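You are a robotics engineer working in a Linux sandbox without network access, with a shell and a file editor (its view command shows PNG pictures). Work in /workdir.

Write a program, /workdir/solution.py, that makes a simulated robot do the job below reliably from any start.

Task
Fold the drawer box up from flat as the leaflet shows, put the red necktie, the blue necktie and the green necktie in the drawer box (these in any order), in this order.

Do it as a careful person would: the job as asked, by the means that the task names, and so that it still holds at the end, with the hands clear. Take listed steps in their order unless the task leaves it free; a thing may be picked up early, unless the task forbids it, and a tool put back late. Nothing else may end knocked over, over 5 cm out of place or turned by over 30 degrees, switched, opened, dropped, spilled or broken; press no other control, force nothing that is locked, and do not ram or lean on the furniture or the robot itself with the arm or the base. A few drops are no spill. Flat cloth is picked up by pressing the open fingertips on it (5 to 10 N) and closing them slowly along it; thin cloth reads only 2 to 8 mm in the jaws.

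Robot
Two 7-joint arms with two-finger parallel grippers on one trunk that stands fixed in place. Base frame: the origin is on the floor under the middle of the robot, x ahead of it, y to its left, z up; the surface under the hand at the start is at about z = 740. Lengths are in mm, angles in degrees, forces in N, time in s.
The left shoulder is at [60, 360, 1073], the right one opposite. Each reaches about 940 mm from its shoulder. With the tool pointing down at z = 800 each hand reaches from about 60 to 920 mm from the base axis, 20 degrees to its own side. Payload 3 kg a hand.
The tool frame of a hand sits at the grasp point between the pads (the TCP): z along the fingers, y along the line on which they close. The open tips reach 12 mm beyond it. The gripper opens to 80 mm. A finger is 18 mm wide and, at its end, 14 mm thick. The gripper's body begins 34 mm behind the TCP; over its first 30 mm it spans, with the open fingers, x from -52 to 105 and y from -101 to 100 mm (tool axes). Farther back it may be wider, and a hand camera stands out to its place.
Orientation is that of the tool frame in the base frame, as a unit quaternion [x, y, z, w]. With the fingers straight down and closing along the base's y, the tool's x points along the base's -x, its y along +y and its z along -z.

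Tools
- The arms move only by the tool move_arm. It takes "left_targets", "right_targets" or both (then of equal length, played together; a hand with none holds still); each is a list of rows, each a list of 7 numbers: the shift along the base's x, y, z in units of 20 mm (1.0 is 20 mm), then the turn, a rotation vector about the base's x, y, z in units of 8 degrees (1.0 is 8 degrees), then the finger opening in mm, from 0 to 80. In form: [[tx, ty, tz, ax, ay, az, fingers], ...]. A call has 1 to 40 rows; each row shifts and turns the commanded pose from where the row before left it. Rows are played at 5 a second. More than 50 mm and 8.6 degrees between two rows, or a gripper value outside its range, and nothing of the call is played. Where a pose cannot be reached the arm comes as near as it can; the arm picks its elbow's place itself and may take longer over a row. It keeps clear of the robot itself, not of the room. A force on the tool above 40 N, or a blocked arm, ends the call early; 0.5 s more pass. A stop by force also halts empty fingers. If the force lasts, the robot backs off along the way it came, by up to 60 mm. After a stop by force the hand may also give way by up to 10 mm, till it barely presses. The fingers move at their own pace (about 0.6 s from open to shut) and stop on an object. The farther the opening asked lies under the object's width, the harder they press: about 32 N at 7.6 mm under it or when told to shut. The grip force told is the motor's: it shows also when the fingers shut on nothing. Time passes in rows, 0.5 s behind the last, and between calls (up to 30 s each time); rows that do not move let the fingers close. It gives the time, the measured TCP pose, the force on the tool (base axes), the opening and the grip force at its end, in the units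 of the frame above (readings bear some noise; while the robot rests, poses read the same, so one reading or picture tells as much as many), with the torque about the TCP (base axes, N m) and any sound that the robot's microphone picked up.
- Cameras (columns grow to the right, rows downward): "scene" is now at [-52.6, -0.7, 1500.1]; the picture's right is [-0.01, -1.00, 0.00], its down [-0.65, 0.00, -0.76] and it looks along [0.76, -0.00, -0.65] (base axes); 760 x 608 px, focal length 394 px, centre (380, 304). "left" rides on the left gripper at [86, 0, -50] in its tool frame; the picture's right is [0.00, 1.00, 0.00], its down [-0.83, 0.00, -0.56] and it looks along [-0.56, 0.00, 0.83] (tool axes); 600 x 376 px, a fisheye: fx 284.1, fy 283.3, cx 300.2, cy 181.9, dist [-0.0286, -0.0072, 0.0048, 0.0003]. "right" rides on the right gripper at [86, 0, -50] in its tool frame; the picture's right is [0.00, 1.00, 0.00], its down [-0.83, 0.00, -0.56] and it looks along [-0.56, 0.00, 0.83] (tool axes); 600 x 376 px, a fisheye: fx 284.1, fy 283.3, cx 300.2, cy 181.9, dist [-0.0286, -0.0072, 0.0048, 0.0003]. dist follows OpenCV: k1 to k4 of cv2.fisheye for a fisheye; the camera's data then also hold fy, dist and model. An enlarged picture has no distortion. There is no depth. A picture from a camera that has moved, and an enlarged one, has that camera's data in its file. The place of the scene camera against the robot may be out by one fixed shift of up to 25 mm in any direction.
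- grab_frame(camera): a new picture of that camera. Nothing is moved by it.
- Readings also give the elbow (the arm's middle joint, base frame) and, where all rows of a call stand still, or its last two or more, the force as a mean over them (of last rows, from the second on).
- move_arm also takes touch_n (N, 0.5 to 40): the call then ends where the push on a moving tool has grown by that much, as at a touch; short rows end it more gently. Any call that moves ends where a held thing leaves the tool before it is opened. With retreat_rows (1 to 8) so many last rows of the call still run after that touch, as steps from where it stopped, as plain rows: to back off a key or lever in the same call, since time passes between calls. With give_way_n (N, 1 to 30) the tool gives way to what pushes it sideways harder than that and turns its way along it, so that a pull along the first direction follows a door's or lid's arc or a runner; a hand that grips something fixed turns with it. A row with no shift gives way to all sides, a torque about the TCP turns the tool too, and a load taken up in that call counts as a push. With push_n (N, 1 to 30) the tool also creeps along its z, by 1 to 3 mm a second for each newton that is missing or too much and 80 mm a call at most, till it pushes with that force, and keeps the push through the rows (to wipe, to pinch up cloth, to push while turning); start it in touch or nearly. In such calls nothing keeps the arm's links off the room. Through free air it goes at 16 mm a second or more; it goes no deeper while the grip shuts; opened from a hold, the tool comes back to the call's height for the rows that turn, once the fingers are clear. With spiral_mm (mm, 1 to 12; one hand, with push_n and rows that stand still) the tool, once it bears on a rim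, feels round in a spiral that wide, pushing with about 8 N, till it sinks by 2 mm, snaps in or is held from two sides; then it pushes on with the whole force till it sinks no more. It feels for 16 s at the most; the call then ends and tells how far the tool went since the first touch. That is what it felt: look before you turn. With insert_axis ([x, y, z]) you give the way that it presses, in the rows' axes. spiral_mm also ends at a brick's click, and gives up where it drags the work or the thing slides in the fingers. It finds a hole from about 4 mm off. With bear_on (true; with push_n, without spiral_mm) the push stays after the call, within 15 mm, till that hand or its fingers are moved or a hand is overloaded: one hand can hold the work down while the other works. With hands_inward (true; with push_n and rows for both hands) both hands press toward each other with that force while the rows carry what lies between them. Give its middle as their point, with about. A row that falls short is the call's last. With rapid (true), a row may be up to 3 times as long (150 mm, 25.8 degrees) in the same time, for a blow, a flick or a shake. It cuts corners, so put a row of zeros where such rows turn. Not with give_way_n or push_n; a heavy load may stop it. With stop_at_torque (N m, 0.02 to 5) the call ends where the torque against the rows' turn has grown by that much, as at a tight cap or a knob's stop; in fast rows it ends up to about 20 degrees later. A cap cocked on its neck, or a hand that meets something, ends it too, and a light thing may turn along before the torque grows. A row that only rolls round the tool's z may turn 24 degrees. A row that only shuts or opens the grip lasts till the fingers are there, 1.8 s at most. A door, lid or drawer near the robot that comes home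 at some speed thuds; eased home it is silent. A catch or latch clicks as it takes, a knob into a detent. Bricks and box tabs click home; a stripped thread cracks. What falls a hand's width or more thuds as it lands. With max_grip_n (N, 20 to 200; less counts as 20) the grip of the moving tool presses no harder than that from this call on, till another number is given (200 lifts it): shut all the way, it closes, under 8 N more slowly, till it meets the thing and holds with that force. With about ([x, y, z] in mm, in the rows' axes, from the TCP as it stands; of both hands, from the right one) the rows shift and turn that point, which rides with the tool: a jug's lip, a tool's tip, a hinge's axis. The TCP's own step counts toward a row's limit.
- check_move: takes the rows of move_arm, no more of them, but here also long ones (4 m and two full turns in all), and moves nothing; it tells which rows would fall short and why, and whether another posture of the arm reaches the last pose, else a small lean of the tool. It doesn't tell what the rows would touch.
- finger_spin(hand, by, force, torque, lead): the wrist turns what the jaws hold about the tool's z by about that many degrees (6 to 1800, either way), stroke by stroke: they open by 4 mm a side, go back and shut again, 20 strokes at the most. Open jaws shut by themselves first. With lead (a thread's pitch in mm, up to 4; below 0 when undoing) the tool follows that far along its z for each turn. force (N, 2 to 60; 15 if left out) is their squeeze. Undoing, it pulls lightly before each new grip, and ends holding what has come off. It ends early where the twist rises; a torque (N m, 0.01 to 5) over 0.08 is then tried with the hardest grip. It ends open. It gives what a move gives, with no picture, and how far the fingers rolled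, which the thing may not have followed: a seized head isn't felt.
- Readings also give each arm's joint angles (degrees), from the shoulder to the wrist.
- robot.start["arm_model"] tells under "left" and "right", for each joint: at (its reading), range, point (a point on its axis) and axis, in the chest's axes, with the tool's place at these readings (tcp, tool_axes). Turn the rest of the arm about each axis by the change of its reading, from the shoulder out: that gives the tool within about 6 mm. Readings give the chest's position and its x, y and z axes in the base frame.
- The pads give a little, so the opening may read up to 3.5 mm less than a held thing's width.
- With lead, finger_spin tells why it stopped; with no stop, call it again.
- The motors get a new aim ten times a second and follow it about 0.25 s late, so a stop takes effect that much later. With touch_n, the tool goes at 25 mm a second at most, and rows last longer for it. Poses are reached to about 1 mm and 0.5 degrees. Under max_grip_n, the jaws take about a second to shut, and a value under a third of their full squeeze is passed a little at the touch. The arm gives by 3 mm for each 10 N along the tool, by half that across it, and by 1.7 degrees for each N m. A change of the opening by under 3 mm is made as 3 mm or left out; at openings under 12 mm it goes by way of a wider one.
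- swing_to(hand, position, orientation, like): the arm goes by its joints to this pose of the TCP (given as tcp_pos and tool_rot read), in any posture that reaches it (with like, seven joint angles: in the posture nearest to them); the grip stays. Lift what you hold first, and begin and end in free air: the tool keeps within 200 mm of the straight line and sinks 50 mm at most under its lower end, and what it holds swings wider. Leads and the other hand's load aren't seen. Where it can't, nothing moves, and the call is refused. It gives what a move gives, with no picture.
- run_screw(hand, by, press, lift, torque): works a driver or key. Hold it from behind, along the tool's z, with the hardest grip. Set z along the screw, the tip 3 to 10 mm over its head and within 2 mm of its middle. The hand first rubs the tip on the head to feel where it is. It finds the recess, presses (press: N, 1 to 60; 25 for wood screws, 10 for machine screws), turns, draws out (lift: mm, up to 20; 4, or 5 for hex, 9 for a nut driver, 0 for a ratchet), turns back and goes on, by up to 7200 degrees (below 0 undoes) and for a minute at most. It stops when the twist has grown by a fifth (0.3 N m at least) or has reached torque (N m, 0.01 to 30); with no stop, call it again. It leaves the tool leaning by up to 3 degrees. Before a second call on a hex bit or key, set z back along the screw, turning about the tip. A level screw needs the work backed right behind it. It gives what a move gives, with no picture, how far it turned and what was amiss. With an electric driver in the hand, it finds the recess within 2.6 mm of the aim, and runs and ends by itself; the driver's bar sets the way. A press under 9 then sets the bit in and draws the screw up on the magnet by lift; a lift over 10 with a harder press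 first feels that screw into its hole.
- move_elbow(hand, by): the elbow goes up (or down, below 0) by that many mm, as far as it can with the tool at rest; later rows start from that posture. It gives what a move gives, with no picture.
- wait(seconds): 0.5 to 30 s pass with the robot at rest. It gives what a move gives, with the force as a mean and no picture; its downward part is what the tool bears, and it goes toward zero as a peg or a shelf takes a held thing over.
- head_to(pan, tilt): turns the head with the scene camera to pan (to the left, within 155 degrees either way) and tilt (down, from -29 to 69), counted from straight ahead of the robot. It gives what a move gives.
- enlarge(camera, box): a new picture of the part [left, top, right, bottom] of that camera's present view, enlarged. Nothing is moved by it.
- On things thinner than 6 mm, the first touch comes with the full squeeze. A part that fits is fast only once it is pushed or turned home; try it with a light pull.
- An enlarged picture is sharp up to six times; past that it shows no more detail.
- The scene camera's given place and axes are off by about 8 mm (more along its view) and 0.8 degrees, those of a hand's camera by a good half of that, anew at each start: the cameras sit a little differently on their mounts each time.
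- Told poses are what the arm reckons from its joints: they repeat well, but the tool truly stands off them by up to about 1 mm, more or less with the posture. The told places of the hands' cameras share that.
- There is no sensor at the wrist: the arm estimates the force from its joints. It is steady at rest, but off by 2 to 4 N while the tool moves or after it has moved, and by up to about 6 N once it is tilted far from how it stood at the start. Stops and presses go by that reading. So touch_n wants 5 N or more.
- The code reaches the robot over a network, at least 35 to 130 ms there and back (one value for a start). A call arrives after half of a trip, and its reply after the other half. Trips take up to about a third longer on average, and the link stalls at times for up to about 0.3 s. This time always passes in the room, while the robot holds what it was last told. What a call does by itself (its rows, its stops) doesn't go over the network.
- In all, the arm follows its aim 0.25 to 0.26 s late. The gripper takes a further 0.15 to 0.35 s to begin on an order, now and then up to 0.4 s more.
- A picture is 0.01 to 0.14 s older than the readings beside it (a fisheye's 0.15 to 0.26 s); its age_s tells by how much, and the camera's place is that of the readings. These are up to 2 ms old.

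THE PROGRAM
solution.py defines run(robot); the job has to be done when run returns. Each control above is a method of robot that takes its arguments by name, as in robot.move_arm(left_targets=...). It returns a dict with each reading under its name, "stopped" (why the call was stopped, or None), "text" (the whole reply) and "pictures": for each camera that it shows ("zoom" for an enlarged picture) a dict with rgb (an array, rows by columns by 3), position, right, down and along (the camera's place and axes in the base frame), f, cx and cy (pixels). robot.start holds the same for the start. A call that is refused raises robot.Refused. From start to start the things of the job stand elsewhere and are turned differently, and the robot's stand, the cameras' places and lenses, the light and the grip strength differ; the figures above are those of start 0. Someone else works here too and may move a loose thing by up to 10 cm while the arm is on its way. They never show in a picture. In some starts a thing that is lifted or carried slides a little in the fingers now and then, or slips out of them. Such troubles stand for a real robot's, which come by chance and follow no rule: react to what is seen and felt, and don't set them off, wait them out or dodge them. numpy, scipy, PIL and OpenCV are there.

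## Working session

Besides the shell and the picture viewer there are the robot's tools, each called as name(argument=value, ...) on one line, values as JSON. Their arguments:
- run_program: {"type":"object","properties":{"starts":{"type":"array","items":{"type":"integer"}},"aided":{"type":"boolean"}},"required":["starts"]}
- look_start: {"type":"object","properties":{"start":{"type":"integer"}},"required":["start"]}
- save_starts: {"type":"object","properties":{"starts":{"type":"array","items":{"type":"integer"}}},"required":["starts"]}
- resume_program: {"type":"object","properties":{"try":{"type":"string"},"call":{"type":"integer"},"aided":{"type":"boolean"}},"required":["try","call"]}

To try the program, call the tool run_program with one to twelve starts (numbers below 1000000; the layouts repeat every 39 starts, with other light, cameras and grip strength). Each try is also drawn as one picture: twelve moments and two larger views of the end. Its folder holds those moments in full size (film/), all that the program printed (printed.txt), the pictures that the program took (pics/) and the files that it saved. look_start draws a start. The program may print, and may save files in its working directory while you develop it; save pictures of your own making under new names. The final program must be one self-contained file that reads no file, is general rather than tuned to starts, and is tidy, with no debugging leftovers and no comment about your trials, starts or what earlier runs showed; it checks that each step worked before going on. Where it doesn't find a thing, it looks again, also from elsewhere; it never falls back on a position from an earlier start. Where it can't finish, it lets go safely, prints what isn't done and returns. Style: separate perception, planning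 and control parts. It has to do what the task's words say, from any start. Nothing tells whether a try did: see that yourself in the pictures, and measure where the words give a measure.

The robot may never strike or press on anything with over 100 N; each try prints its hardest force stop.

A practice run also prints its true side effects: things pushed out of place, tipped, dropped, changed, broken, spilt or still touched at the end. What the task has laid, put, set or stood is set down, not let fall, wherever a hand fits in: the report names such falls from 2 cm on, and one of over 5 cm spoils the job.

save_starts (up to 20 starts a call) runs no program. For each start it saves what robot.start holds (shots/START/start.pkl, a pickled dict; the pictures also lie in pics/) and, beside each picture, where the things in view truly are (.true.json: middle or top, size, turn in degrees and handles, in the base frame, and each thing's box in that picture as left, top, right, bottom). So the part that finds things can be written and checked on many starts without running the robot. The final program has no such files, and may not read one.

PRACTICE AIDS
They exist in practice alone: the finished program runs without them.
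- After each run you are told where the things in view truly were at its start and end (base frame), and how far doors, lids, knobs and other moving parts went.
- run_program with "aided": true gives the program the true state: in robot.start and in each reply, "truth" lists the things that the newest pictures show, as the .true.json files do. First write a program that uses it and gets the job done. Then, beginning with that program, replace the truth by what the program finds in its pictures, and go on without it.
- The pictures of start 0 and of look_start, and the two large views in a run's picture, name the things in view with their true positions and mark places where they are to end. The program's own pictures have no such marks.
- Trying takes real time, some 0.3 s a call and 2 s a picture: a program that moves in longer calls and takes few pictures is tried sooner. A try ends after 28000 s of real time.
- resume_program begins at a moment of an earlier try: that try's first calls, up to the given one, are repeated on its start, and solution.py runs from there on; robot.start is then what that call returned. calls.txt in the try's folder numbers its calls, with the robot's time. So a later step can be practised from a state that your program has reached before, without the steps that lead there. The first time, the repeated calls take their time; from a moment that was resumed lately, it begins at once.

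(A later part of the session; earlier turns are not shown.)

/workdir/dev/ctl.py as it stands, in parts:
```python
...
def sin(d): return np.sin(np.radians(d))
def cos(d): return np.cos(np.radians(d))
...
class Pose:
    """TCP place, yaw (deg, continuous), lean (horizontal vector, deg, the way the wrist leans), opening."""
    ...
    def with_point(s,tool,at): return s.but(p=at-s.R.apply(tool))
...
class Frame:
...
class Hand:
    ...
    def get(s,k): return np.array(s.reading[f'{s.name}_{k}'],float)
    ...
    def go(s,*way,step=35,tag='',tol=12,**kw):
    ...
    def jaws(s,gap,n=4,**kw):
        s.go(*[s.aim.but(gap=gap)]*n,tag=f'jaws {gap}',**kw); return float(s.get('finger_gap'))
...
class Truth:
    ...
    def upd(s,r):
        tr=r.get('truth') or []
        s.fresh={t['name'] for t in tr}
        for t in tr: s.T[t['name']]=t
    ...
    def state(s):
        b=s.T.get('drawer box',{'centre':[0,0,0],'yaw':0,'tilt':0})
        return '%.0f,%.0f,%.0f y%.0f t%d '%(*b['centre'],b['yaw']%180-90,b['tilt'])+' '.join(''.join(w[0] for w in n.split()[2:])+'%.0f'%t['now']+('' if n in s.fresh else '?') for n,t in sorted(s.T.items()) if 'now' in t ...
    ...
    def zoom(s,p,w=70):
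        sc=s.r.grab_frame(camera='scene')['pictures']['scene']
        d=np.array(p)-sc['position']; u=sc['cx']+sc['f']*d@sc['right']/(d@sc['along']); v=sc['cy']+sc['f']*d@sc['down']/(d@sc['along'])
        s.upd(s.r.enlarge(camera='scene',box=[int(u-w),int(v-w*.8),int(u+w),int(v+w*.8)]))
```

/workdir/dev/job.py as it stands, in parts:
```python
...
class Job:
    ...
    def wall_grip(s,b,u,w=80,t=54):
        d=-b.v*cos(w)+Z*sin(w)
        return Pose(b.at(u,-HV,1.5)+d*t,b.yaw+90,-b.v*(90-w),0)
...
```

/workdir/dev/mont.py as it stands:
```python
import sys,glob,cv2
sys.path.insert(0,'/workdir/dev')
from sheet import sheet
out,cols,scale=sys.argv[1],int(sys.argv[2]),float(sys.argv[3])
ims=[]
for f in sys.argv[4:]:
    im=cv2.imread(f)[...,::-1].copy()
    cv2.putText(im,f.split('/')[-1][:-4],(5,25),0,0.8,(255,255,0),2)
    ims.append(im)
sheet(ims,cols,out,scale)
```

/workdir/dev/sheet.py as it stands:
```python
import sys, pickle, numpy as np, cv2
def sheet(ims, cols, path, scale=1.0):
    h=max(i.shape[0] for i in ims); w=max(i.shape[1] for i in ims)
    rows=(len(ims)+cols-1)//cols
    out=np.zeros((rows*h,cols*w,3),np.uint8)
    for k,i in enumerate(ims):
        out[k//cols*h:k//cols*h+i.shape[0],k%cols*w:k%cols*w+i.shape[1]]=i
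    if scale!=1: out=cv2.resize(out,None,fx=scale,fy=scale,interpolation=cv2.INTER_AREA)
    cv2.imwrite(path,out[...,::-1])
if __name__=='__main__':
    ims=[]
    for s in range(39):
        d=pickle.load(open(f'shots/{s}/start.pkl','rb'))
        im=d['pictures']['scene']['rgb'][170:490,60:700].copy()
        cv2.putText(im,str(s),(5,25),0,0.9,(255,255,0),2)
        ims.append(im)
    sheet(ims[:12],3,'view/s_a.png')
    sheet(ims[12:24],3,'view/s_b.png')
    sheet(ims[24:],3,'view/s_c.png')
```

```bash
cd /workdir && tail -4 runs/032_start37/calls.txt; cat >> dev/job.py <<'EOF'
    def roll_end(s,b,G=44):
        L,R=s.L,s.R
        def at(tool_y,q,z,lean,gap=G): return Pose(b.c,b.yaw,-b.u*lean,gap).with_point([0,tool_y,12],b.at(-END_U-q,0,z))
        up=lambda q,z,lean=45: at(-G/2-14,q,z,lean)
        lo=lambda q,z,lean,gap=G: at(gap/2,q,z,lean,gap)
        L.go(up(140,150),up(115,80),up(90,72),tag='beside')
        L.go(*[up(107*cos(a),107*sin(a)) for a in range(45,91,5)],tag='upright')
        L.go(*[up(-3.5+42*cos(a),66+42*sin(a)) for a in (100,110,120)],step=5,tag='over')
        L.go(*[up(-3.5+42*cos(a),66+42*sin(a)) for a in (130,140)],lo(2.5,48,45),step=5,tag='over')
        for a in (35,25,15,0):
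            L.go(lo(2.5,48,a),step=4,tag=f'lean {a}')
        s.eye.zoom(b.at(-130,0,50),50)
        R.jaws(40); s.up(R)
        for z in (40,32,25):
            L.go(lo(2.5,z,0),step=3,tag=f'z {z}')
        for g in (34,26,20,14):
            L.go(*[lo(2.5,25,0,g)]*3,step=3,tag=f'g {g}',max_grip_n=40)
        L.jaws(0,6); print(L.reading['text'][-600:])
        s.eye.zoom(b.at(-130,0,50),50)
        L.jaws(40); s.up(L); L.go(Pose([450,480,950],0)); s.eye.zoom(b.at(-130,0,30),50); print(s.eye.state())
EOF
cat > dev/m.py <<'EOF'
def run(robot):
    J=Job(robot,362,190); L,R=J.L,J.R
    J.roll_end(Frame(516,189,0))
EOF
cat dev/ctl.py dev/job.py dev/m.py > solution.py
```

```text
99 220.6 s enlarge
100 224.8 s move_arm
101 224.8 s grab_frame
102 224.9 s enlarge
```

resume_program(try="032_start37", call=100, aided=true)

```text
start 37: the program crashed; ended at 239 s after 8 calls; force stops 1, the hardest at 51 N; side effects: tie box back is still touched; tie box right inner is still touched; picture: runs/033_start37/film.png
truly, at the start (base frame, mm): drawer box middle [597.0, 146.0, 741.0], turned -87.0 degrees; necktie middle [628.0, -219.0, 776.0], turned -173.0 degrees; drawer box inside top [601.0, 146.0, 743.0], turned -87.0 degrees; necktie middle [537.0, -230.0, 776.0], turned -103.0 degrees; necktie middle [446.0, -240.0, 776.0], turned -33.0 degrees; necktie board middle [537.0, -230.0, 744.0], turned 97.0 degrees; drawer box leaflet middle [876.0, 241.0, 873.0], turned -77.0 degrees; drawer box left back ear middle [691.0, 308.0, 741.0], turned to 0.0 degrees (shut 90.0, open 0.0); drawer box back wall middle [700.0, 151.0, 741.0], turned to 0.0 degrees (shut 90.0, open 0.0); drawer box left outer wall middle [589.0, 306.0, 741.0], turned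 to 0.0 degrees (shut 90.0, open 0.0); drawer box left wall top middle [587.0, 340.0, 741.0], turned to 0.0 degrees (shut 90.0, open 0.0); drawer box right inner wall middle [608.0, -83.0, 741.0], turned to 0.0 degrees (shut 90.0, open 0.0); drawer box right front ear middle [503.0, -16.0, 741.0], turned to 0.0 degrees (shut 90.0, open 0.0); drawer box left inner wall middle [586.0, 375.0, 741.0], turned to 0.0 degrees (shut 90.0, open 0.0); drawer box right wall top middle [606.0, -49.0, 741.0], turned to 0.0 degrees (shut 90.0, open 0.0); drawer box left front ear middle [487.0, 298.0, 741.0], turned to 0.0 degrees (shut 90.0, open 0.0)
truly, at the end (base frame, mm): drawer box middle [518.0, 186.0, 742.0], turned 89.0 degrees; necktie middle [628.0, -219.0, 776.0], turned -173.0 degrees; drawer box inside top [514.0, 186.0, 743.0], turned 89.0 degrees; necktie middle [537.0, -230.0, 776.0], turned -103.0 degrees; necktie middle [446.0, -240.0, 776.0], turned -33.0 degrees; drawer box right wall top middle [519.0, 310.0, 807.0], turned to 44.9 degrees (shut 90.0, open 0.0); drawer box right inner wall middle [519.0, 277.0, 806.0], turned to 50.5 degrees (shut 90.0, open 0.0); drawer box right outer wall middle [519.0, 314.0, 773.0], turned to 91.4 degrees (shut 90.0, open 0.0); drawer box right front ear middle [566.0, 307.0, 778.0], turned to 96.4 degrees (shut 90.0, open 0.0); drawer box right back ear middle [474.0, 308.0, 777.0], turned to 96.4 degrees (shut 90.0, open 0.0); drawer box left back ear middle [439.0, 30.0, 771.0], turned to -0.0 degrees (shut 90.0, open 0.0); drawer box back wall middle [441.0, 187.0, 773.0], turned to 79.9 degrees (shut 90.0, open 0.0); drawer box left outer wall middle [515.0, 26.0, 742.0], turned to 0.5 degrees (shut 90.0, open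 0.0); drawer box left wall top middle [515.0, -9.0, 742.0], turned to 1.2 degrees (shut 90.0, open 0.0); drawer box front wall middle [596.0, 185.0, 772.0], turned to 77.4 degrees (shut 90.0, open 0.0); drawer box left inner wall middle [515.0, -43.0, 744.0], turned to 0.9 degrees (shut 90.0, open 0.0)
truly, parts that move: drawer box left back ear turns from 90 (shut) to 0 (open) degrees: 0 at the start, 0 to 0 on the way, -0 at the end; drawer box back wall turns from 90 (shut) to 0 (open) degrees: 0 at the start, 0 to 80 on the way, 79.9 at the end; drawer box left outer wall turns from 90 (shut) to 0 (open) degrees: 0 at the start, 0 to 1.8 on the way, 0.5 at the end; drawer box left wall top turns from 90 (shut) to 0 (open) degrees: 0 at the start, -0.2 to 3.1 on the way, 1.2 at the end; drawer box right inner wall turns from 90 (shut) to 0 (open) degrees: 0 at the start, 0 to 50.7 on the way, 50.5 at the end; drawer box right front ear turns from 90 (shut) to 0 (open) degrees: 0 at the start, 0 to 107.8 on the way, 96.4 at the end; drawer box left inner wall turns from 90 (shut) to 0 (open) degrees: 0 at the start, 0 to 0.9 on the way, 0.9 at the end; drawer box right wall top turns from 90 (shut) to 0 (open) degrees: 0 at the start, 0 to 55.7 on the way, 44.9 at the end
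[229] l beside [516.5 440.1 794.3] e[ 0.5 -1.  -0.7] F[-0.6  3.2 -2.1] g44.0 | 516,189,742 y0 t0 bw80 fw77? rbe86 rfe86 row52 rwt8  
[231] l upright [516.7 350.4 829.2] e[ 0.7 -0.7 -0.8] F[-0.7  3.4 -0.2] g43.7 | 516,189,742 y0 t0 bw80 fw77? rbe89 rfe89 riw2 row87 rwt9  
[233] l over [516.3 326.7 824.9] e[ 0.3  0.1 -0.5] F[ 1.2  5.  -0.2] g43.7 | 516,188,741 y0 t0 bw80 fw76 rbe107 rfe102 riw10 row93 rwt19  
[235] l over [516.6 312.7 812.8] e[0.6 0.1 0.8] F[-2.4  5.3  3. ] g44.0 | 516,188,741 y-1 t0 bw80 fw76 rbe114 rfe106 riw12 row94 rwt46  
[236] l lean 35 [516.7 309.9 812.6] e[0.7 1.3 2.2] F[-1.5  8.   4.7] g43.7 | 516,188,741 y-1 t0 bw80 fw77 rbe118 rfe107 riw14 row94 rwt56  
[237] l lean 25 [517.6 306.6 812.7] e[1.6 1.8 4.5] F[-3.7  9.4 10.4] g43.7 | 517,187,741 y-1 t0 bw80 fw77 rbe118 rfe106 riw35 row94 rwt48  
[238] l lean 15 [517.9 304.3 814. ] e[1.9 2.7 8.7] F[-5.1 11.9 18.8] g42.9 | 517,187,741 y-1 t0 bw80 fw77 rbe116 rfe106 riw49 row94 rwt42  
[239] l lean 0 [519.8 299.5 816.7] e[ 3.8  1.8 16.7] F[ 0.4 -0.1  1.3] g43.7 | 518,186,742 y-1 t0 bw80 fw77 rbe96 rfe96 riw51 row91 rwt45 stopped in row 2 (left hand): the force on the tool passed its limit at 51 N (the readings 
Traceback (most recent call last):
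  File "solution.py", line 205, in run
    J.roll_end(Frame(516,189,0))
    ~~~~~~~~~~^^^^^^^^^^^^^^^^^^
  File "solution.py", line 193, in roll_end
    L.go(lo(2.5,48,a),step=4,tag=f'lean {a}')
    ~~~~^^^^^^^^^^^^^^^^^^^^^^^^^^^^^^^^^^^^^
  File "solution.py", line 57, in go
    raise Stuck(r['stopped'])
<run_path>.Stuck: stopped in row 2 (left hand): the force on the tool passed its limit at 51 N (the readings are from after the stop); the commanded pose is now the measured one
```

```bash
cd /workdir && tail -9 runs/033_start37/calls.txt; ls runs/033_start37/film | tail -3; cat > dev/m.py <<'EOF'
def run(robot):
    J=Job(robot,362,190); L,R=J.L,J.R
    b=Frame(518,186,-1)
    J.eye.zoom(b.at(-120,0,40),35)
    robot.grab_frame(camera='left'); robot.grab_frame(camera='right')
    for n,t in J.eye.T.items():
        if 'right' in n and 'axis' in t: print(n,t['centre'],t['pivot'],t['axis'],t.get('handles'),t['now'])
EOF
cat dev/ctl.py dev/job.py dev/m.py > solution.py
```

```text
100 224.8 s move_arm
101 228.9 s move_arm
102 231.4 s move_arm
103 233.4 s move_arm
104 234.9 s move_arm
105 235.9 s move_arm
106 236.8 s move_arm
107 237.8 s move_arm
108 238.8 s move_arm
09_237s.png
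10_239s.png
11_239s.png
```

resume_program(try="033_start37", call=106, aided=true)

```text
start 37: the program ran to its end; ended at 237 s after 4 calls; force stops 0; side effects: tie box back is still touched; tie box right inner is still touched; picture: runs/034_start37/film.png
truly, at the start (base frame, mm): drawer box middle [597.0, 146.0, 741.0], turned -87.0 degrees; necktie middle [628.0, -219.0, 776.0], turned -173.0 degrees; drawer box inside top [601.0, 146.0, 743.0], turned -87.0 degrees; necktie middle [537.0, -230.0, 776.0], turned -103.0 degrees; necktie middle [446.0, -240.0, 776.0], turned -33.0 degrees; necktie board middle [537.0, -230.0, 744.0], turned 97.0 degrees; drawer box leaflet middle [876.0, 241.0, 873.0], turned -77.0 degrees; drawer box left back ear middle [691.0, 308.0, 741.0], turned to 0.0 degrees (shut 90.0, open 0.0); drawer box back wall middle [700.0, 151.0, 741.0], turned to 0.0 degrees (shut 90.0, open 0.0); drawer box left outer wall middle [589.0, 306.0, 741.0], turned to 0.0 degrees (shut 90.0, open 0.0); drawer box left wall top middle [587.0, 340.0, 741.0], turned to 0.0 degrees (shut 90.0, open 0.0); drawer box right inner wall middle [608.0, -83.0, 741.0], turned to 0.0 degrees (shut 90.0, open 0.0); drawer box right front ear middle [503.0, -16.0, 741.0], turned to 0.0 degrees (shut 90.0, open 0.0); drawer box left inner wall middle [586.0, 375.0, 741.0], turned to 0.0 degrees (shut 90.0, open 0.0); drawer box right wall top middle [606.0, -49.0, 741.0], turned to 0.0 degrees (shut 90.0, open 0.0); drawer box left front ear middle [487.0, 298.0, 741.0], turned to 0.0 degrees (shut 90.0, open 0.0)
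truly, at the end (base frame, mm): drawer box middle [517.0, 187.0, 741.0], turned 89.0 degrees; necktie middle [628.0, -219.0, 776.0], turned -173.0 degrees; drawer box inside top [513.0, 187.0, 743.0], turned 89.0 degrees; necktie middle [537.0, -230.0, 776.0], turned -103.0 degrees; necktie middle [446.0, -240.0, 776.0], turned -33.0 degrees; drawer box right wall top middle [518.0, 308.0, 807.0], turned to 48.5 degrees (shut 90.0, open 0.0); drawer box right inner wall middle [518.0, 274.0, 810.0], turned to 35.0 degrees (shut 90.0, open 0.0); drawer box right outer wall middle [519.0, 313.0, 773.0], turned to 93.9 degrees (shut 90.0, open 0.0); drawer box right front ear middle [566.0, 302.0, 778.0], turned to 106.4 degrees (shut 90.0, open 0.0); drawer box right back ear middle [470.0, 297.0, 776.0], turned to 118.1 degrees (shut 90.0, open 0.0); drawer box left back ear middle [438.0, 31.0, 771.0], turned to -0.0 degrees (shut 90.0, open 0.0); drawer box back wall middle [440.0, 188.0, 773.0], turned to 80.0 degrees (shut 90.0, open 0.0); drawer box left outer wall middle [514.0, 27.0, 742.0], turned to 0.6 degrees (shut 90.0, open 0.0); drawer box left wall top middle [514.0, -8.0, 742.0], turned to 1.2 degrees (shut 90.0, open 0.0); drawer box front wall middle [595.0, 186.0, 772.0], turned to 76.9 degrees (shut 90.0, open 0.0); drawer box left inner wall middle [513.0, -42.0, 744.0], turned to 0.9 degrees (shut 90.0, open 0.0)
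truly, parts that move: drawer box left back ear turns from 90 (shut) to 0 (open) degrees: 0 at the start, 0 to 0 on the way, -0 at the end; drawer box back wall turns from 90 (shut) to 0 (open) degrees: 0 at the start, 0 to 80 on the way, 80 at the end; drawer box left outer wall turns from 90 (shut) to 0 (open) degrees: 0 at the start, 0 to 0.7 on the way, 0.6 at the end; drawer box left wall top turns from 90 (shut) to 0 (open) degrees: 0 at the start, 0 to 1.3 on the way, 1.2 at the end; drawer box right inner wall turns from 90 (shut) to 0 (open) degrees: 0 at the start, 0 to 35 on the way, 35 at the end; drawer box right front ear turns from 90 (shut) to 0 (open) degrees: 0 at the start, 0 to 106.8 on the way, 106.4 at the end; drawer box left inner wall turns from 90 (shut) to 0 (open) degrees: 0 at the start, 0 to 0.9 on the way, 0.9 at the end; drawer box right wall top turns from 90 (shut) to 0 (open) degrees: 0 at the start, 0 to 55.7 on the way, 48.5 at the end
drawer box right wall top [518.0, 308.0, 807.0] [518.0, 311.0, 804.0] [1.0, -0.01, 0.0] None 48.5
drawer box right inner wall [518.0, 274.0, 810.0] [518.0, 305.0, 808.0] [1.0, -0.01, 0.0] [[518.0, 251.0, 811.0]] 34.7
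drawer box right outer wall [519.0, 313.0, 773.0] [519.0, 315.0, 741.0] [1.0, -0.01, 0.0] None 93.9
drawer box right front ear [567.0, 302.0, 778.0] [597.0, 310.0, 773.0] [0.23, 0.0, 0.97] [[540.0, 295.0, 780.0]] 106.4
drawer box right back ear [470.0, 297.0, 776.0] [441.0, 313.0, 773.0] [0.17, 0.0, -0.98] [[494.0, 284.0, 776.0]] 118.1
```

```bash
cd /workdir && ls runs/034_start37/pics; python dev/mont.py view/a.png 2 1.0 $(ls runs/034_start37/pics/*zoom.png | tail -1) $(ls runs/034_start37/pics/*left.png | tail -1) $(ls runs/034_start37/pics/*right.png | tail -1)
```

```text
140_scene.json
140_scene.png
141_zoom.json
141_zoom.png
142_left.json
142_left.png
143_right.json
143_right.png
```

View /workdir/view/a.png

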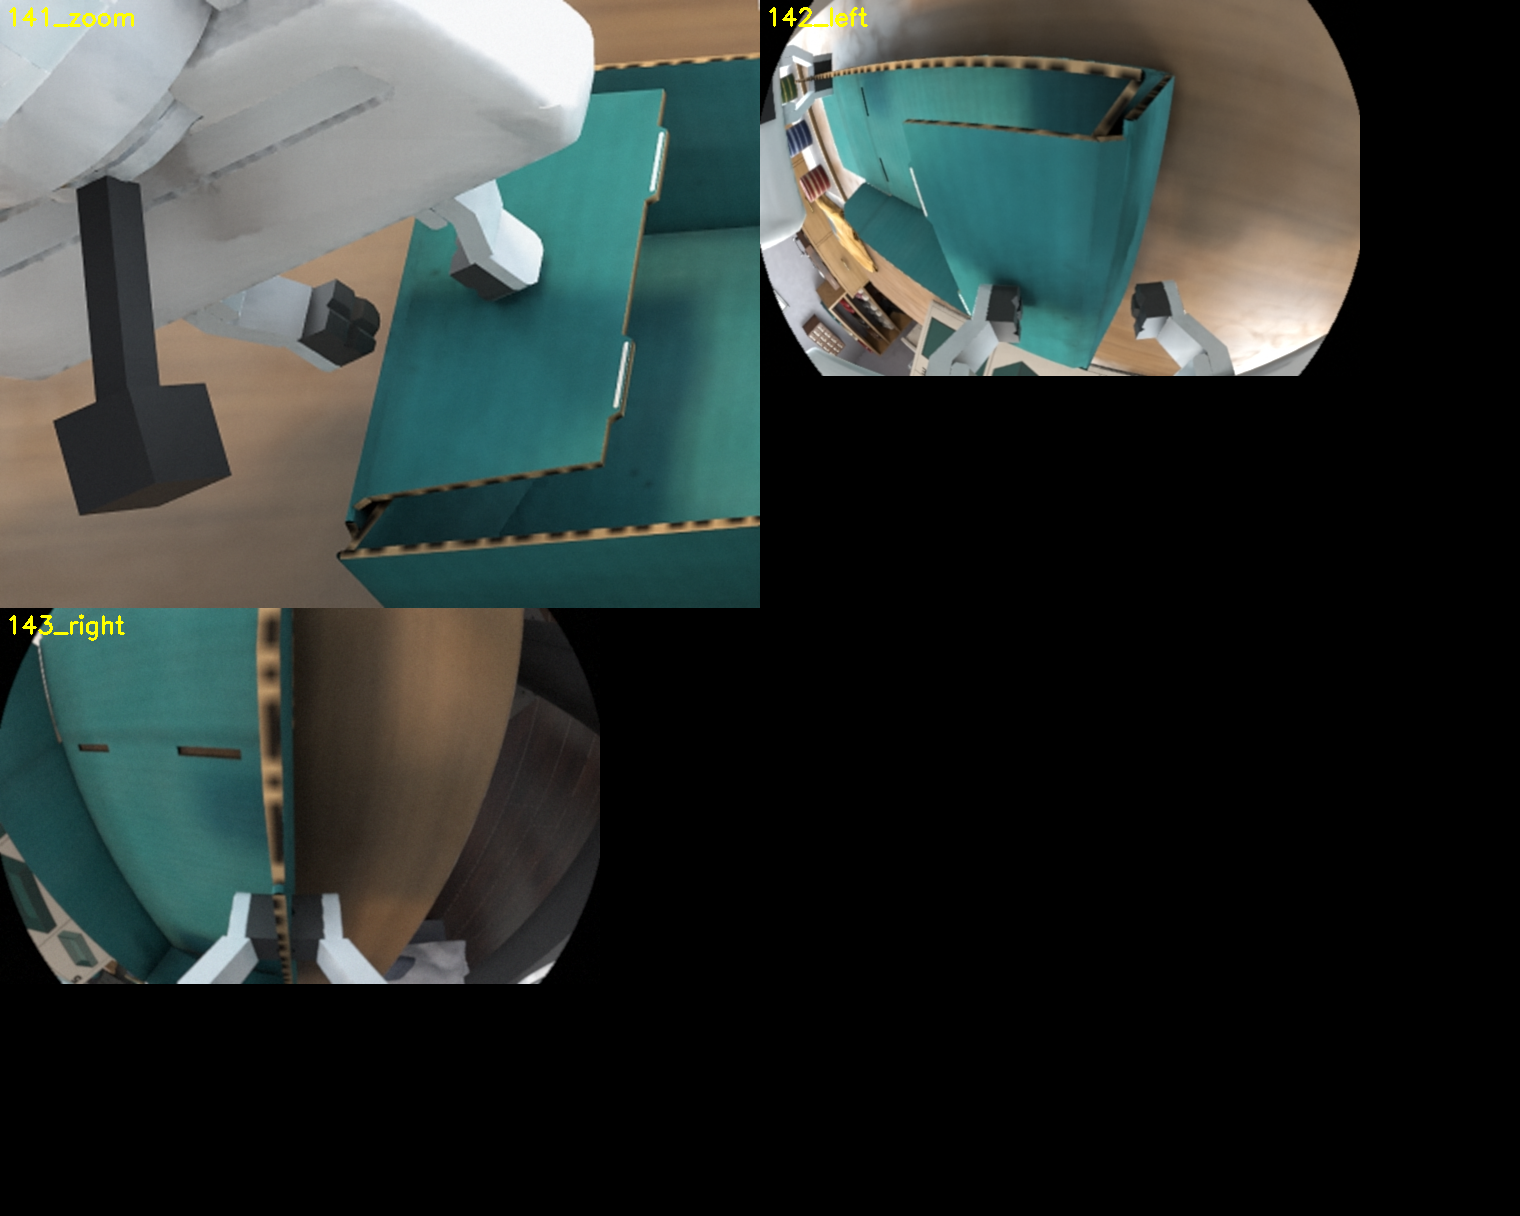

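```bash
cd /workdir && python - <<'EOF'
s=open('dev/job.py').read()
s=s[:s.index('    def roll_end')]
s+='''    def roll_end(s,b,G=60,q1=3.5):
        L,R=s.L,s.R
        R.aim.gap=0; R.go(s.wall_grip(b,90,89),step=3,tag='upright wall')
        def at(tool_y,q,z,lean,gap=G): return Pose(b.c,b.yaw,-b.u*lean,gap).with_point([0,tool_y,12],b.at(-END_U-q,0,z))
        up=lambda q,z,lean=45: at(-G/2-14,q,z,lean)
        lo=lambda z,lean,gap: at(gap/2,q1,z,lean,gap)
        L.go(up(140,150),up(115,90),up(90,82),tag='beside')
        L.go(*[up(114*cos(a),114*sin(a)) for a in range(45,91,5)],tag='upright')
        L.go(*[up(-3.5+56*cos(a),66+56*sin(a)) for a in (100,110,120,130)],lo(50,45,60),step=5,tag='over')
        for z,a,g in ((50,38,56),(50,32,52),(50,26,48),(50,19,44),(50,12,41),(48,5,38),(45,0,35),(40,0,31),(35,0,27)):
            L.go(*[lo(z,a,g)]*2,step=3,tag=f'lean {z} {a} {g}')
        R.jaws(40); s.up(R)
        for g in (22,16):
            L.go(*[lo(27,0,g)]*3,step=3,tag=f'g {g}',max_grip_n=40)
        L.jaws(0,6); print(L.reading['text'][-300:])
        L.jaws(40); s.up(L); L.go(Pose([450,480,950],0)); s.eye.zoom(b.at(-130,0,30),50); print(s.eye.state())
'''
open('dev/job.py','w').write(s)
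EOF
cat > dev/m.py <<'EOF'
def run(robot):
    J=Job(robot,362,190); L,R=J.L,J.R
    J.roll_end(Frame(516,189,0))
EOF
cat dev/ctl.py dev/job.py dev/m.py > solution.py
```

```text
(no output)
```

resume_program(try="032_start37", call=100, aided=true)

```text
start 37: the program crashed; ended at 248 s after 14 calls; force stops 0; side effects: tie box right side is still touched; tie box right inner is still touched; picture: runs/035_start37/film.png
truly, at the start (base frame, mm): drawer box middle [597.0, 146.0, 741.0], turned -87.0 degrees; necktie middle [628.0, -219.0, 776.0], turned -173.0 degrees; drawer box inside top [601.0, 146.0, 743.0], turned -87.0 degrees; necktie middle [537.0, -230.0, 776.0], turned -103.0 degrees; necktie middle [446.0, -240.0, 776.0], turned -33.0 degrees; necktie board middle [537.0, -230.0, 744.0], turned 97.0 degrees; drawer box leaflet middle [876.0, 241.0, 873.0], turned -77.0 degrees; drawer box left back ear middle [691.0, 308.0, 741.0], turned to 0.0 degrees (shut 90.0, open 0.0); drawer box back wall middle [700.0, 151.0, 741.0], turned to 0.0 degrees (shut 90.0, open 0.0); drawer box left outer wall middle [589.0, 306.0, 741.0], turned to 0.0 degrees (shut 90.0, open 0.0); drawer box left wall top middle [587.0, 340.0, 741.0], turned to 0.0 degrees (shut 90.0, open 0.0); drawer box right inner wall middle [608.0, -83.0, 741.0], turned to 0.0 degrees (shut 90.0, open 0.0); drawer box right front ear middle [503.0, -16.0, 741.0], turned to 0.0 degrees (shut 90.0, open 0.0); drawer box left inner wall middle [586.0, 375.0, 741.0], turned to 0.0 degrees (shut 90.0, open 0.0); drawer box right wall top middle [606.0, -49.0, 741.0], turned to 0.0 degrees (shut 90.0, open 0.0); drawer box left front ear middle [487.0, 298.0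, 741.0], turned to 0.0 degrees (shut 90.0, open 0.0)
truly, at the end (base frame, mm): drawer box middle [518.0, 190.0, 742.0], turned 90.0 degrees; necktie middle [628.0, -219.0, 776.0], turned -173.0 degrees; drawer box inside top [514.0, 190.0, 743.0], turned 90.0 degrees; necktie middle [537.0, -230.0, 776.0], turned -103.0 degrees; necktie middle [446.0, -240.0, 776.0], turned -33.0 degrees; drawer box right inner wall middle [519.0, 298.0, 785.0], turned to 106.5 degrees (shut 90.0, open 0.0); drawer box right wall top middle [519.0, 317.0, 808.0], turned to 40.2 degrees (shut 90.0, open 0.0); drawer box right outer wall middle [519.0, 319.0, 774.0], turned to 89.1 degrees (shut 90.0, open 0.0); drawer box right back ear middle [475.0, 316.0, 777.0], turned to 89.4 degrees (shut 90.0, open 0.0); drawer box right front ear middle [563.0, 315.0, 777.0], turned to 89.4 degrees (shut 90.0, open 0.0); drawer box left back ear middle [441.0, 33.0, 771.0], turned to -0.0 degrees (shut 90.0, open 0.0); drawer box back wall middle [442.0, 191.0, 773.0], turned to 81.0 degrees (shut 90.0, open 0.0); drawer box left outer wall middle [517.0, 30.0, 742.0], turned to 0.3 degrees (shut 90.0, open 0.0); drawer box left wall top middle [517.0, -5.0, 742.0], turned to 1.2 degrees (shut 90.0, open 0.0); drawer box front wall middle [595.0, 190.0, 773.0], turned to 81.0 degrees (shut 90.0, open 0.0); drawer box left inner wall middle [517.0, -39.0, 743.0], turned to 0.8 degrees (shut 90.0, open 0.0)
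truly, parts that move: drawer box left back ear turns from 90 (shut) to 0 (open) degrees: 0 at the start, 0 to 0 on the way, -0 at the end; drawer box back wall turns from 90 (shut) to 0 (open) degrees: 0 at the start, 0 to 88.6 on the way, 81 at the end; drawer box left outer wall turns from 90 (shut) to 0 (open) degrees: 0 at the start, 0 to 0.7 on the way, 0.3 at the end; drawer box left wall top turns from 90 (shut) to 0 (open) degrees: 0 at the start, 0 to 1.3 on the way, 1.2 at the end; drawer box right inner wall turns from 90 (shut) to 0 (open) degrees: 0 at the start, 0 to 106.9 on the way, 106.5 at the end; drawer box right front ear turns from 90 (shut) to 0 (open) degrees: 0 at the start, 0 to 96.8 on the way, 89.4 at the end; drawer box left inner wall turns from 90 (shut) to 0 (open) degrees: 0 at the start, 0 to 0.9 on the way, 0.8 at the end; drawer box right wall top turns from 90 (shut) to 0 (open) degrees: 0 at the start, 0 to 52.7 on the way, 40.2 at the end
w86 rwt9  
[236] l over [516.9 308.2 819.8] e[0.9 0.2 0.1] F[-2.4  6.8  1.7] g59.6 | 517,187,741 y-1 t0 bw89 fw77 rbe90 rfe95 riw13 row90 rwt43  
[237] l lean 50 38 56 [516.7 306.1 817.2] e[0.7 0.1 0.5] F[-1.7  3.   1.8] g56.2 | 517,187,741 y-1 t0 bw89 fw77 rbe90 rfe97 riw13 row90 rwt53  
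[238] l lean 50 32 52 [516.9 304.2 814.9] e[ 0.9 -0.8  0.9] F[-0.8  0.9  3.7] g52.5 | 517,187,741 y0 t0 bw89 fw77 rbe90 rfe97 riw24 row90 rwt52  
[239] l lean 50 26 48 [516.6 303.5 812.6] e[ 0.6 -0.9  1.3] F[-1.5 -0.3  2.9] g48.1 | 517,188,741 y0 t0 bw88 fw77 rbe90 rfe94 riw39 row89 rwt50  
[240] l lean 50 19 44 [516.7 303.2 810.4] e[ 0.7 -0.6  1.9] F[-3.  -0.9  2.8] g44.4 | 517,188,741 y0 t0 bw88 fw77 rbe90 rfe92 riw53 row88 rwt46  
[242] l lean 50 12 41 [516.7 302.1 807.9] e[ 0.7 -1.   1.9] F[-3.  -0.1  3.3] g41.8 | 517,188,741 y0 t0 bw88 fw78 rbe90 rfe91 riw68 row88 rwt42  
[243] l lean 48 5 38 [517.  302.  804.6] e[ 1.  -0.8  3. ] F[0.2 1.4 4.4] g37.7 | 517,188,741 y0 t0 bw88 fw78 rbe90 rfe90 riw82 row88 rwt38  
[244] l lean 45 0 35 [517.1 301.9 801.3] e[ 1.1 -1.3  4.3] F[-0.9  1.6  9.5] g34.8 | 517,188,741 y0 t0 bw88 fw79 rbe90 rfe90 riw93 row89 rwt36  
[245] l lean 40 0 31 [517.2 303.1 796.8] e[ 1.2 -2.1  4.8] F[-2.2 -0.1 10.5] g32.2 | 517,188,741 y0 t0 bw88 fw79 rbe90 rfe89 riw101 row89 rwt35  
[247] l lean 35 0 27 [517.1 305.1 792.8] e[ 1.1 -2.1  5.8] F[-3.4 -3.1 12.3] g27.8 | 517,188,741 y0 t0 bw88 fw80 rbe90 rfe89 riw107 row89 rwt38  
[248] r jaws 40 [443.6  98.7 794.7] e[ 0.  -0.3 -0.8] F[-1.  -0.8  0.9] g40.0 | 518,190,742 y0 t0 bw81 fw81 rbe89 rfe89 riw106 row89 rwt40 stopped in row 2 (left hand): the held thing left the tool; the commanded pose is now the  
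Traceback (most recent call last):
  File "solution.py", line 201, in run
    J.roll_end(Frame(516,189,0))
    ~~~~~~~~~~^^^^^^^^^^^^^^^^^^
  File "solution.py", line 194, in roll_end
    R.jaws(40); s.up(R)
    ~~~~~~^^^^
  File "solution.py", line 66, in jaws
    s.go(*[s.aim.but(gap=gap)]*n,tag=f'jaws {gap}',**kw); return float(s.get('finger_gap'))
    ~~~~^^^^^^^^^^^^^^^^^^^^^^^^^^^^^^^^^^^^^^^^^^^^^^^^
  File "solution.py", line 57, in go
    raise Stuck(r['stopped'])
<run_path>.Stuck: stopped in row 2 (left hand): the held thing left the tool; the commanded pose is now the measured one
```

```bash
cd /workdir && tail -3 runs/035_start37/calls.txt; cat > dev/m.py <<'EOF'
def run(robot):
    J=Job(robot,362,190); L,R=J.L,J.R; b=Frame(517,189,0)
    def lo(z,gap,q1=3): return Pose(b.c,b.yaw,gap=gap).with_point([0,gap/2,12],b.at(-END_U-q1,0,z))
    def tr(f,*a,**k):
        try: f(*a,**k)
        except Stuck as e: print('stuck',e)
    for z,g in ((35,22),(33,17),(33,13)):
        tr(L.go,*[lo(z,g)]*4,step=3,tag=f'g {g}',max_grip_n=40)
    tr(R.jaws,40); tr(J.up,R)
    tr(L.jaws,0,8); print(L.reading['text'][-300:])
    J.eye.upd(robot.wait(seconds=3)); print(J.eye.state())
    tr(L.jaws,0,8,max_grip_n=200)
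    J.eye.upd(robot.wait(seconds=3)); print(J.eye.state())
    for k in range(3): tr(L.shift,-Z*2,tag='down')
    robot.grab_frame(camera='left')
    tr(L.jaws,40); J.up(L); L.go(Pose([450,480,950],0)); J.eye.zoom(b.at(-130,0,30),50); print(J.eye.state())
EOF
cat dev/ctl.py dev/job.py dev/m.py > solution.py
```

```text
112 245.0 s move_arm
113 246.7 s move_arm
114 248.3 s move_arm
```

resume_program(try="035_start37", call=113, aided=true)

```text
start 37: the program ran to its end; ended at 275 s after 18 calls; force stops 0; side effects: none; picture: runs/036_start37/film.png
truly, at the start (base frame, mm): drawer box middle [597.0, 146.0, 741.0], turned -87.0 degrees; necktie middle [628.0, -219.0, 776.0], turned -173.0 degrees; drawer box inside top [601.0, 146.0, 743.0], turned -87.0 degrees; necktie middle [537.0, -230.0, 776.0], turned -103.0 degrees; necktie middle [446.0, -240.0, 776.0], turned -33.0 degrees; necktie board middle [537.0, -230.0, 744.0], turned 97.0 degrees; drawer box leaflet middle [876.0, 241.0, 873.0], turned -77.0 degrees; drawer box left back ear middle [691.0, 308.0, 741.0], turned to 0.0 degrees (shut 90.0, open 0.0); drawer box back wall middle [700.0, 151.0, 741.0], turned to 0.0 degrees (shut 90.0, open 0.0); drawer box left outer wall middle [589.0, 306.0, 741.0], turned to 0.0 degrees (shut 90.0, open 0.0); drawer box left wall top middle [587.0, 340.0, 741.0], turned to 0.0 degrees (shut 90.0, open 0.0); drawer box right inner wall middle [608.0, -83.0, 741.0], turned to 0.0 degrees (shut 90.0, open 0.0); drawer box right front ear middle [503.0, -16.0, 741.0], turned to 0.0 degrees (shut 90.0, open 0.0); drawer box left inner wall middle [586.0, 375.0, 741.0], turned to 0.0 degrees (shut 90.0, open 0.0); drawer box right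 wall top middle [606.0, -49.0, 741.0], turned to 0.0 degrees (shut 90.0, open 0.0); drawer box left front ear middle [487.0, 298.0, 741.0], turned to 0.0 degrees (shut 90.0, open 0.0)
truly, at the end (base frame, mm): drawer box middle [516.0, 183.0, 741.0], turned 90.0 degrees; necktie middle [628.0, -219.0, 776.0], turned -173.0 degrees; drawer box inside top [512.0, 183.0, 743.0], turned 90.0 degrees; necktie middle [537.0, -230.0, 776.0], turned -103.0 degrees; necktie middle [446.0, -240.0, 776.0], turned -33.0 degrees; drawer box left back ear middle [439.0, 25.0, 771.0], turned to 0.0 degrees (shut 90.0, open 0.0); drawer box back wall middle [438.0, 183.0, 772.0], turned to 77.4 degrees (shut 90.0, open 0.0); drawer box left outer wall middle [517.0, 23.0, 742.0], turned to 0.4 degrees (shut 90.0, open 0.0); drawer box left wall top middle [517.0, -12.0, 742.0], turned to 1.2 degrees (shut 90.0, open 0.0); drawer box left front ear middle [595.0, 26.0, 771.0], turned to 0.0 degrees (shut 90.0, open 0.0); drawer box front wall middle [595.0, 183.0, 772.0], turned to 77.9 degrees (shut 90.0, open 0.0); drawer box left inner wall middle [517.0, -47.0, 744.0], turned to 1.1 degrees (shut 90.0, open 0.0); drawer box right wall top middle [516.0, 349.0, 796.0], turned to 33.3 degrees (shut 90.0, open 0.0); drawer box right inner wall middle [516.0, 320.0, 810.0], turned to 72.3 degrees (shut 90.0, open 0.0); drawer box right back ear middle [470.0, 309.0, 778.0], turned to 86.4 degrees (shut 90.0, open 0.0); drawer box right outer wall middle [516.0, 330.0, 767.0], turned to 53.2 degrees (shut 90.0, open 0.0)
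truly, parts that move: drawer box left back ear turns from 90 (shut) to 0 (open) degrees: 0 at the start, 0 to 0 on the way, 0 at the end; drawer box back wall turns from 90 (shut) to 0 (open) degrees: 0 at the start, 0 to 88.6 on the way, 77.4 at the end; drawer box left outer wall turns from 90 (shut) to 0 (open) degrees: 0 at the start, 0 to 0.7 on the way, 0.4 at the end; drawer box left wall top turns from 90 (shut) to 0 (open) degrees: 0 at the start, 0 to 1.3 on the way, 1.2 at the end; drawer box right inner wall turns from 90 (shut) to 0 (open) degrees: 0 at the start, 0 to 121.6 on the way, 72.3 at the end; drawer box right front ear turns from 90 (shut) to 0 (open) degrees: 0 at the start, 0 to 96.8 on the way, 86.3 at the end; drawer box left inner wall turns from 90 (shut) to 0 (open) degrees: 0 at the start, 0 to 1.1 on the way, 1.1 at the end; drawer box right wall top turns from 90 (shut) to 0 (open) degrees: 0 at the start, 0 to 59.5 on the way, 33.3 at the end
left hand): the held thing left the tool; the commanded pose is now the  
stuck stopped in row 6 (left hand): the held thing left the tool; the commanded pose is now the measured one
[251] l g 17 [516.9 312.1 784.2] e[-0.1  0.4 -0.8] F[-2.1 -1.1 -0.3] g16.6 | 517,191,743 y0 t0 bw88 fw83 rbe90 rfe90 riw117 row90 rwt50 stopped in row 4 (left hand): the held thing left the tool; the commanded pose is now the  
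stuck stopped in row 4 (left hand): the held thing left the tool; the commanded pose is now the measured one
[253] l g 13 [516.7 313.6 784.7] e[-0.3 -0.1 -0.3] F[-2.4  0.6 -2.6] g13.3 | 517,191,743 y0 t1 bw88 fw83 rbe90 rfe90 riw122 row90 rwt50  
[254] r jaws 40 [443.4 100.6 796.4] e[0.1 1.7 0.6] F[-0.3 -1.6  1.4] g40.0 | 517,191,743 y0 t1 bw84 fw83 rbe90 rfe90 riw122 row90 rwt50  
[256] r up [443.1 100.1 869.5] e[-0.2  1.2 -0.5] F[-0.7 -2.   0. ] g40.0 | 517,191,743 y0 t1 bw84 fw83 rbe90 rfe90 riw122 row90 rwt51  
[258] l jaws 0 [516.7 313.5 784.4] e[-0.3 -0.2 -0.6] F[-1.6  0.7 -1.9] g8.9 | 517,188,744 y0 t0 bw84 fw83 rbe90 rfe90 riw121 row90 rwt58  
0.1
right_joint angles: [16.9, 29.2, 34.3, 116.7, -26.6, 40.2, -21.8]
right_elbow: [251.2, -253.0, 1316.0]
left joints allow a turn about the tool's z of: [260.0, -140.0]
chest position: [-0.1, -0.0, 1073.0]
chest axes: [[1.0, 0.0, 0.0], [0.0, 1.0, 0.0], [0.0, 0.0, 1.0]]
head pan, tilt: [-6.5, 49.6]
517,188,744 y0 t0 bw84 fw83 rbe90 rfe90 riw121 row90 rwt59
[264] l jaws 0 [516.7 313.5 784.4] e[-0.3 -0.2 -0.6] F[-1.6  0.8 -1.8] g8.9 | 517,188,744 y0 t0 bw84 fw83 rbe90 rfe90 riw120 row90 rwt59  
517,188,744 y0 t0 bw84 fw83 rbe90 rfe90 riw120 row90 rwt59
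[268] l down [516.8 313.7 783.2] e[-0.2  0.   0.2] F[ 0.7  0.5 -1.4] g8.9 | 517,188,743 y0 t0 bw84 fw84 rbe90 rfe90 riw120 row90 rwt59  
[269] l down [517.4 313.7 781.9] e[0.4 0.  0.9] F[-1.1  0.2  2. ] g8.9 | 517,189,741 y0 t0 bw84 fw84 rbe90 rfe90 riw120 row90 rwt59  
[270] l down [517.3 313.7 781.8] e[0.3 0.  2.8] F[-3.8  0.8  6.6] g8.9 | 517,189,741 y0 t0 bw84 fw84 rbe90 rfe90 riw120 row90 rwt60  
[272] l jaws 40 [517.2 313.6 782.2] e[ 0.2 -0.1  3.2] F[-1.3  0.2 -0.6] g40.0 | 517,194,741 y0 t0 bw83 fw83 rbe89 rfe89 riw104 row88 rwt46  
[273] l up [517.3 313.7 870.4] e[0.3 0.  0.4] F[-2.   0.2 -0.9] g40.0 | 516,183,741 y0 t0 bw78 fw78 rbe86 rfe86 riw72 row53 rwt33  
[275] l  [449.4 479.7 950. ] e[-0.6 -0.3  0. ] F[ 0.5 -0.4 -1.6] g79.9 | 516,183,741 y0 t0 bw77 fw78 rbe86 rfe86? riw72 row53 rwt33  
516,183,741 y0 t0 bw77 fw78 rbe86 rfe86? riw72 row53 rwt33
```

```bash
cd /workdir && sed -n '113,120p' runs/036_start37/calls.txt; cat > dev/m.py <<'EOF'
def run(robot):
    J=Job(robot,362,190); L,R=J.L,J.R; b=Frame(517,191,0)
    def tr(f,*a,**k):
        try: f(*a,**k)
        except Stuck as e: print('stuck',e)
    L.aim.gap=13
    for k in range(7): tr(L.shift,-Z*3,tag='down')
    robot.grab_frame(camera='left')
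    tr(L.still,8,push_n=25,tag='push')
    tr(L.jaws,0,8); print(L.reading['text'][-200:])
    tr(L.jaws,40); J.up(L); L.go(Pose([450,480,950],0)); J.eye.zoom(b.at(-130,0,30),50); print(J.eye.state())
EOF
cat dev/ctl.py dev/job.py dev/m.py > solution.py
```

```text
113 246.7 s move_arm
114 249.7 s move_arm
115 251.4 s move_arm
116 252.7 s move_arm
117 254.5 s move_arm
118 255.6 s move_arm
119 258.2 s move_arm
120 261.7 s wait
```

resume_program(try="036_start37", call=118, aided=true)

```text
start 37: the program ran to its end; ended at 272 s after 15 calls; force stops 0; side effects: none; picture: runs/037_start37/film.png
truly, at the start (base frame, mm): drawer box middle [597.0, 146.0, 741.0], turned -87.0 degrees; necktie middle [628.0, -219.0, 776.0], turned -173.0 degrees; drawer box inside top [601.0, 146.0, 743.0], turned -87.0 degrees; necktie middle [537.0, -230.0, 776.0], turned -103.0 degrees; necktie middle [446.0, -240.0, 776.0], turned -33.0 degrees; necktie board middle [537.0, -230.0, 744.0], turned 97.0 degrees; drawer box leaflet middle [876.0, 241.0, 873.0], turned -77.0 degrees; drawer box left back ear middle [691.0, 308.0, 741.0], turned to 0.0 degrees (shut 90.0, open 0.0); drawer box back wall middle [700.0, 151.0, 741.0], turned to 0.0 degrees (shut 90.0, open 0.0); drawer box left outer wall middle [589.0, 306.0, 741.0], turned to 0.0 degrees (shut 90.0, open 0.0); drawer box left wall top middle [587.0, 340.0, 741.0], turned to 0.0 degrees (shut 90.0, open 0.0); drawer box right inner wall middle [608.0, -83.0, 741.0], turned to 0.0 degrees (shut 90.0, open 0.0); drawer box right front ear middle [503.0, -16.0, 741.0], turned to 0.0 degrees (shut 90.0, open 0.0); drawer box left inner wall middle [586.0, 375.0, 741.0], turned to 0.0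 degrees (shut 90.0, open 0.0); drawer box right wall top middle [606.0, -49.0, 741.0], turned to 0.0 degrees (shut 90.0, open 0.0); drawer box left front ear middle [487.0, 298.0, 741.0], turned to 0.0 degrees (shut 90.0, open 0.0)
truly, at the end (base frame, mm): drawer box middle [517.0, 186.0, 741.0], turned 90.0 degrees; necktie middle [628.0, -219.0, 776.0], turned -173.0 degrees; drawer box inside top [513.0, 186.0, 743.0], turned 90.0 degrees; necktie middle [537.0, -230.0, 776.0], turned -103.0 degrees; necktie middle [446.0, -240.0, 776.0], turned -33.0 degrees; drawer box left back ear middle [439.0, 29.0, 771.0], turned to -0.0 degrees (shut 90.0, open 0.0); drawer box back wall middle [438.0, 186.0, 772.0], turned to 77.4 degrees (shut 90.0, open 0.0); drawer box left outer wall middle [517.0, 26.0, 742.0], turned to 0.4 degrees (shut 90.0, open 0.0); drawer box left wall top middle [517.0, -8.0, 742.0], turned to 1.2 degrees (shut 90.0, open 0.0); drawer box left front ear middle [595.0, 29.0, 771.0], turned to 0.0 degrees (shut 90.0, open 0.0); drawer box front wall middle [595.0, 186.0, 772.0], turned to 77.9 degrees (shut 90.0, open 0.0); drawer box right wall top middle [516.0, 352.0, 796.0], turned to 37.1 degrees (shut 90.0, open 0.0); drawer box left inner wall middle [517.0, -43.0, 744.0], turned to 1.1 degrees (shut 90.0, open 0.0); drawer box right inner wall middle [516.0, 323.0, 808.0], turned to 71.9 degrees (shut 90.0, open 0.0); drawer box right back ear middle [470.0, 313.0, 778.0], turned to 86.1 degrees (shut 90.0, open 0.0); drawer box right outer wall middle [516.0, 334.0, 767.0], turned to 53.2 degrees (shut 90.0, open 0.0)
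truly, parts that move: drawer box left back ear turns from 90 (shut) to 0 (open) degrees: 0 at the start, 0 to 0 on the way, -0 at the end; drawer box back wall turns from 90 (shut) to 0 (open) degrees: 0 at the start, 0 to 88.3 on the way, 77.4 at the end; drawer box left outer wall turns from 90 (shut) to 0 (open) degrees: 0 at the start, 0 to 0.7 on the way, 0.4 at the end; drawer box left wall top turns from 90 (shut) to 0 (open) degrees: 0 at the start, 0 to 1.2 on the way, 1.2 at the end; drawer box right inner wall turns from 90 (shut) to 0 (open) degrees: 0 at the start, 0 to 121.6 on the way, 71.9 at the end; drawer box right front ear turns from 90 (shut) to 0 (open) degrees: 0 at the start, 0 to 89.9 on the way, 86.1 at the end; drawer box left inner wall turns from 90 (shut) to 0 (open) degrees: 0 at the start, 0 to 1.1 on the way, 1.1 at the end; drawer box right wall top turns from 90 (shut) to 0 (open) degrees: 0 at the start, 0 to 68.9 on the way, 37.1 at the end
[256] l down [516.8 313.5 782.8] e[0.  0.  0.9] F[-0.9  0.5 -2. ] g12.9 | 517,191,742 y0 t0 bw84 fw83 rbe90 rfe90 riw122 row90 rwt51 stopped in row 1 (left hand): the held thing left the tool; the commanded pose is now the  
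stuck stopped in row 1 (left hand): the held thing left the tool; the commanded pose is now the measured one
[257] l down [517.3 313.5 781.1] e[0.5 0.  1.3] F[-2.6 -0.4  1.7] g12.9 | 517,190,741 y0 t0 bw84 fw83 rbe90 rfe90 riw122 row90 rwt51  
[258] l down [517.6 313.9 778.8] e[0.8 0.4 2. ] F[-1.9  1.7  3. ] g13.3 | 517,191,741 y0 t0 bw84 fw83 rbe90 rfe90 riw121 row90 rwt52  
[258] l down [517.3 314.2 775.9] e[0.5 0.7 2.1] F[-1.   2.3  4. ] g13.3 | 517,191,741 y0 t0 bw84 fw83 rbe90 rfe90 riw121 row90 rwt52  
[259] l down [517.8 313.5 775.6] e[1.  0.  4.8] F[-2.7  1.5 10.9] g13.3 | 518,191,741 y0 t0 bw84 fw83 rbe90 rfe90 riw121 row90 rwt53  
[260] l down [517.9 313.3 775.5] e[ 1.1 -0.2  7.7] F[-0.8  0.1 -1.8] g12.9 | 517,190,742 y0 t0 bw84 fw83 rbe90 rfe90 riw120 row90 rwt54 stopped in row 1 (left hand): the held thing left the tool; the commanded pose is now the  
stuck stopped in row 1 (left hand): the held thing left the tool; the commanded pose is now the measured one
[261] l down [517.9 313.4 775.5] e[0.  0.1 3. ] F[-3.7  0.9  6.7] g12.9 | 517,190,741 y0 t0 bw84 fw83 rbe90 rfe90 riw120 row90 rwt54  
[264] l push [518.4 313.  774.2] e[ 0.5 -0.3  1.7] F[-7.6 -0.3 22.6] g14.1 | 518,190,742 y0 t0 bw84 fw84 rbe90 rfe90 riw107 row90 rwt67  
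[266] l jaws 0 [519.4 313.6 774.2] e[1.5 0.3 0. ] F[-8.   4.9 23.1] g9.2 | 518,189,742 y0 t0 bw84 fw84 rbe90 rfe90 riw111 row90 rwt69  
ints allow a turn about the tool's z of: [260.0, -110.0]
chest position: [-0.5, -0.1, 1073.1]
chest axes: [[1.0, 0.0, 0.0006], [0.0, 1.0, 0.0002], [-0.0006, -0.0002, 1.0]]
head pan, tilt: [-6.5, 49.6]
[268] l jaws 40 [519.6 313.5 775.3] e[1.7 0.2 1.1] F[-1.7  0.1  1.9] g40.3 | 518,188,741 y0 t0 bw83 fw83 rbe90 rfe90 riw102 row90 rwt58  
[270] l up [517.6 313.7 860.3] e[-0.3  0.4 -9.7] F[ 0.1 -0.5 -1.5] g40.3 | 517,186,741 y0 t0 bw78 fw78 rbe86 rfe86 riw72 row54 rwt37  
[272] l  [449.9 480.7 940.2] e[-0.1  0.7 -9.8] F[-1.5 -0.1 -0.8] g79.9 | 517,186,741 y0 t0 bw77 fw78 rbe86 rfe86? riw72 row53 rwt37  
517,186,741 y0 t0 bw77 fw78 rbe86 rfe86? riw72 row53 rwt37
```

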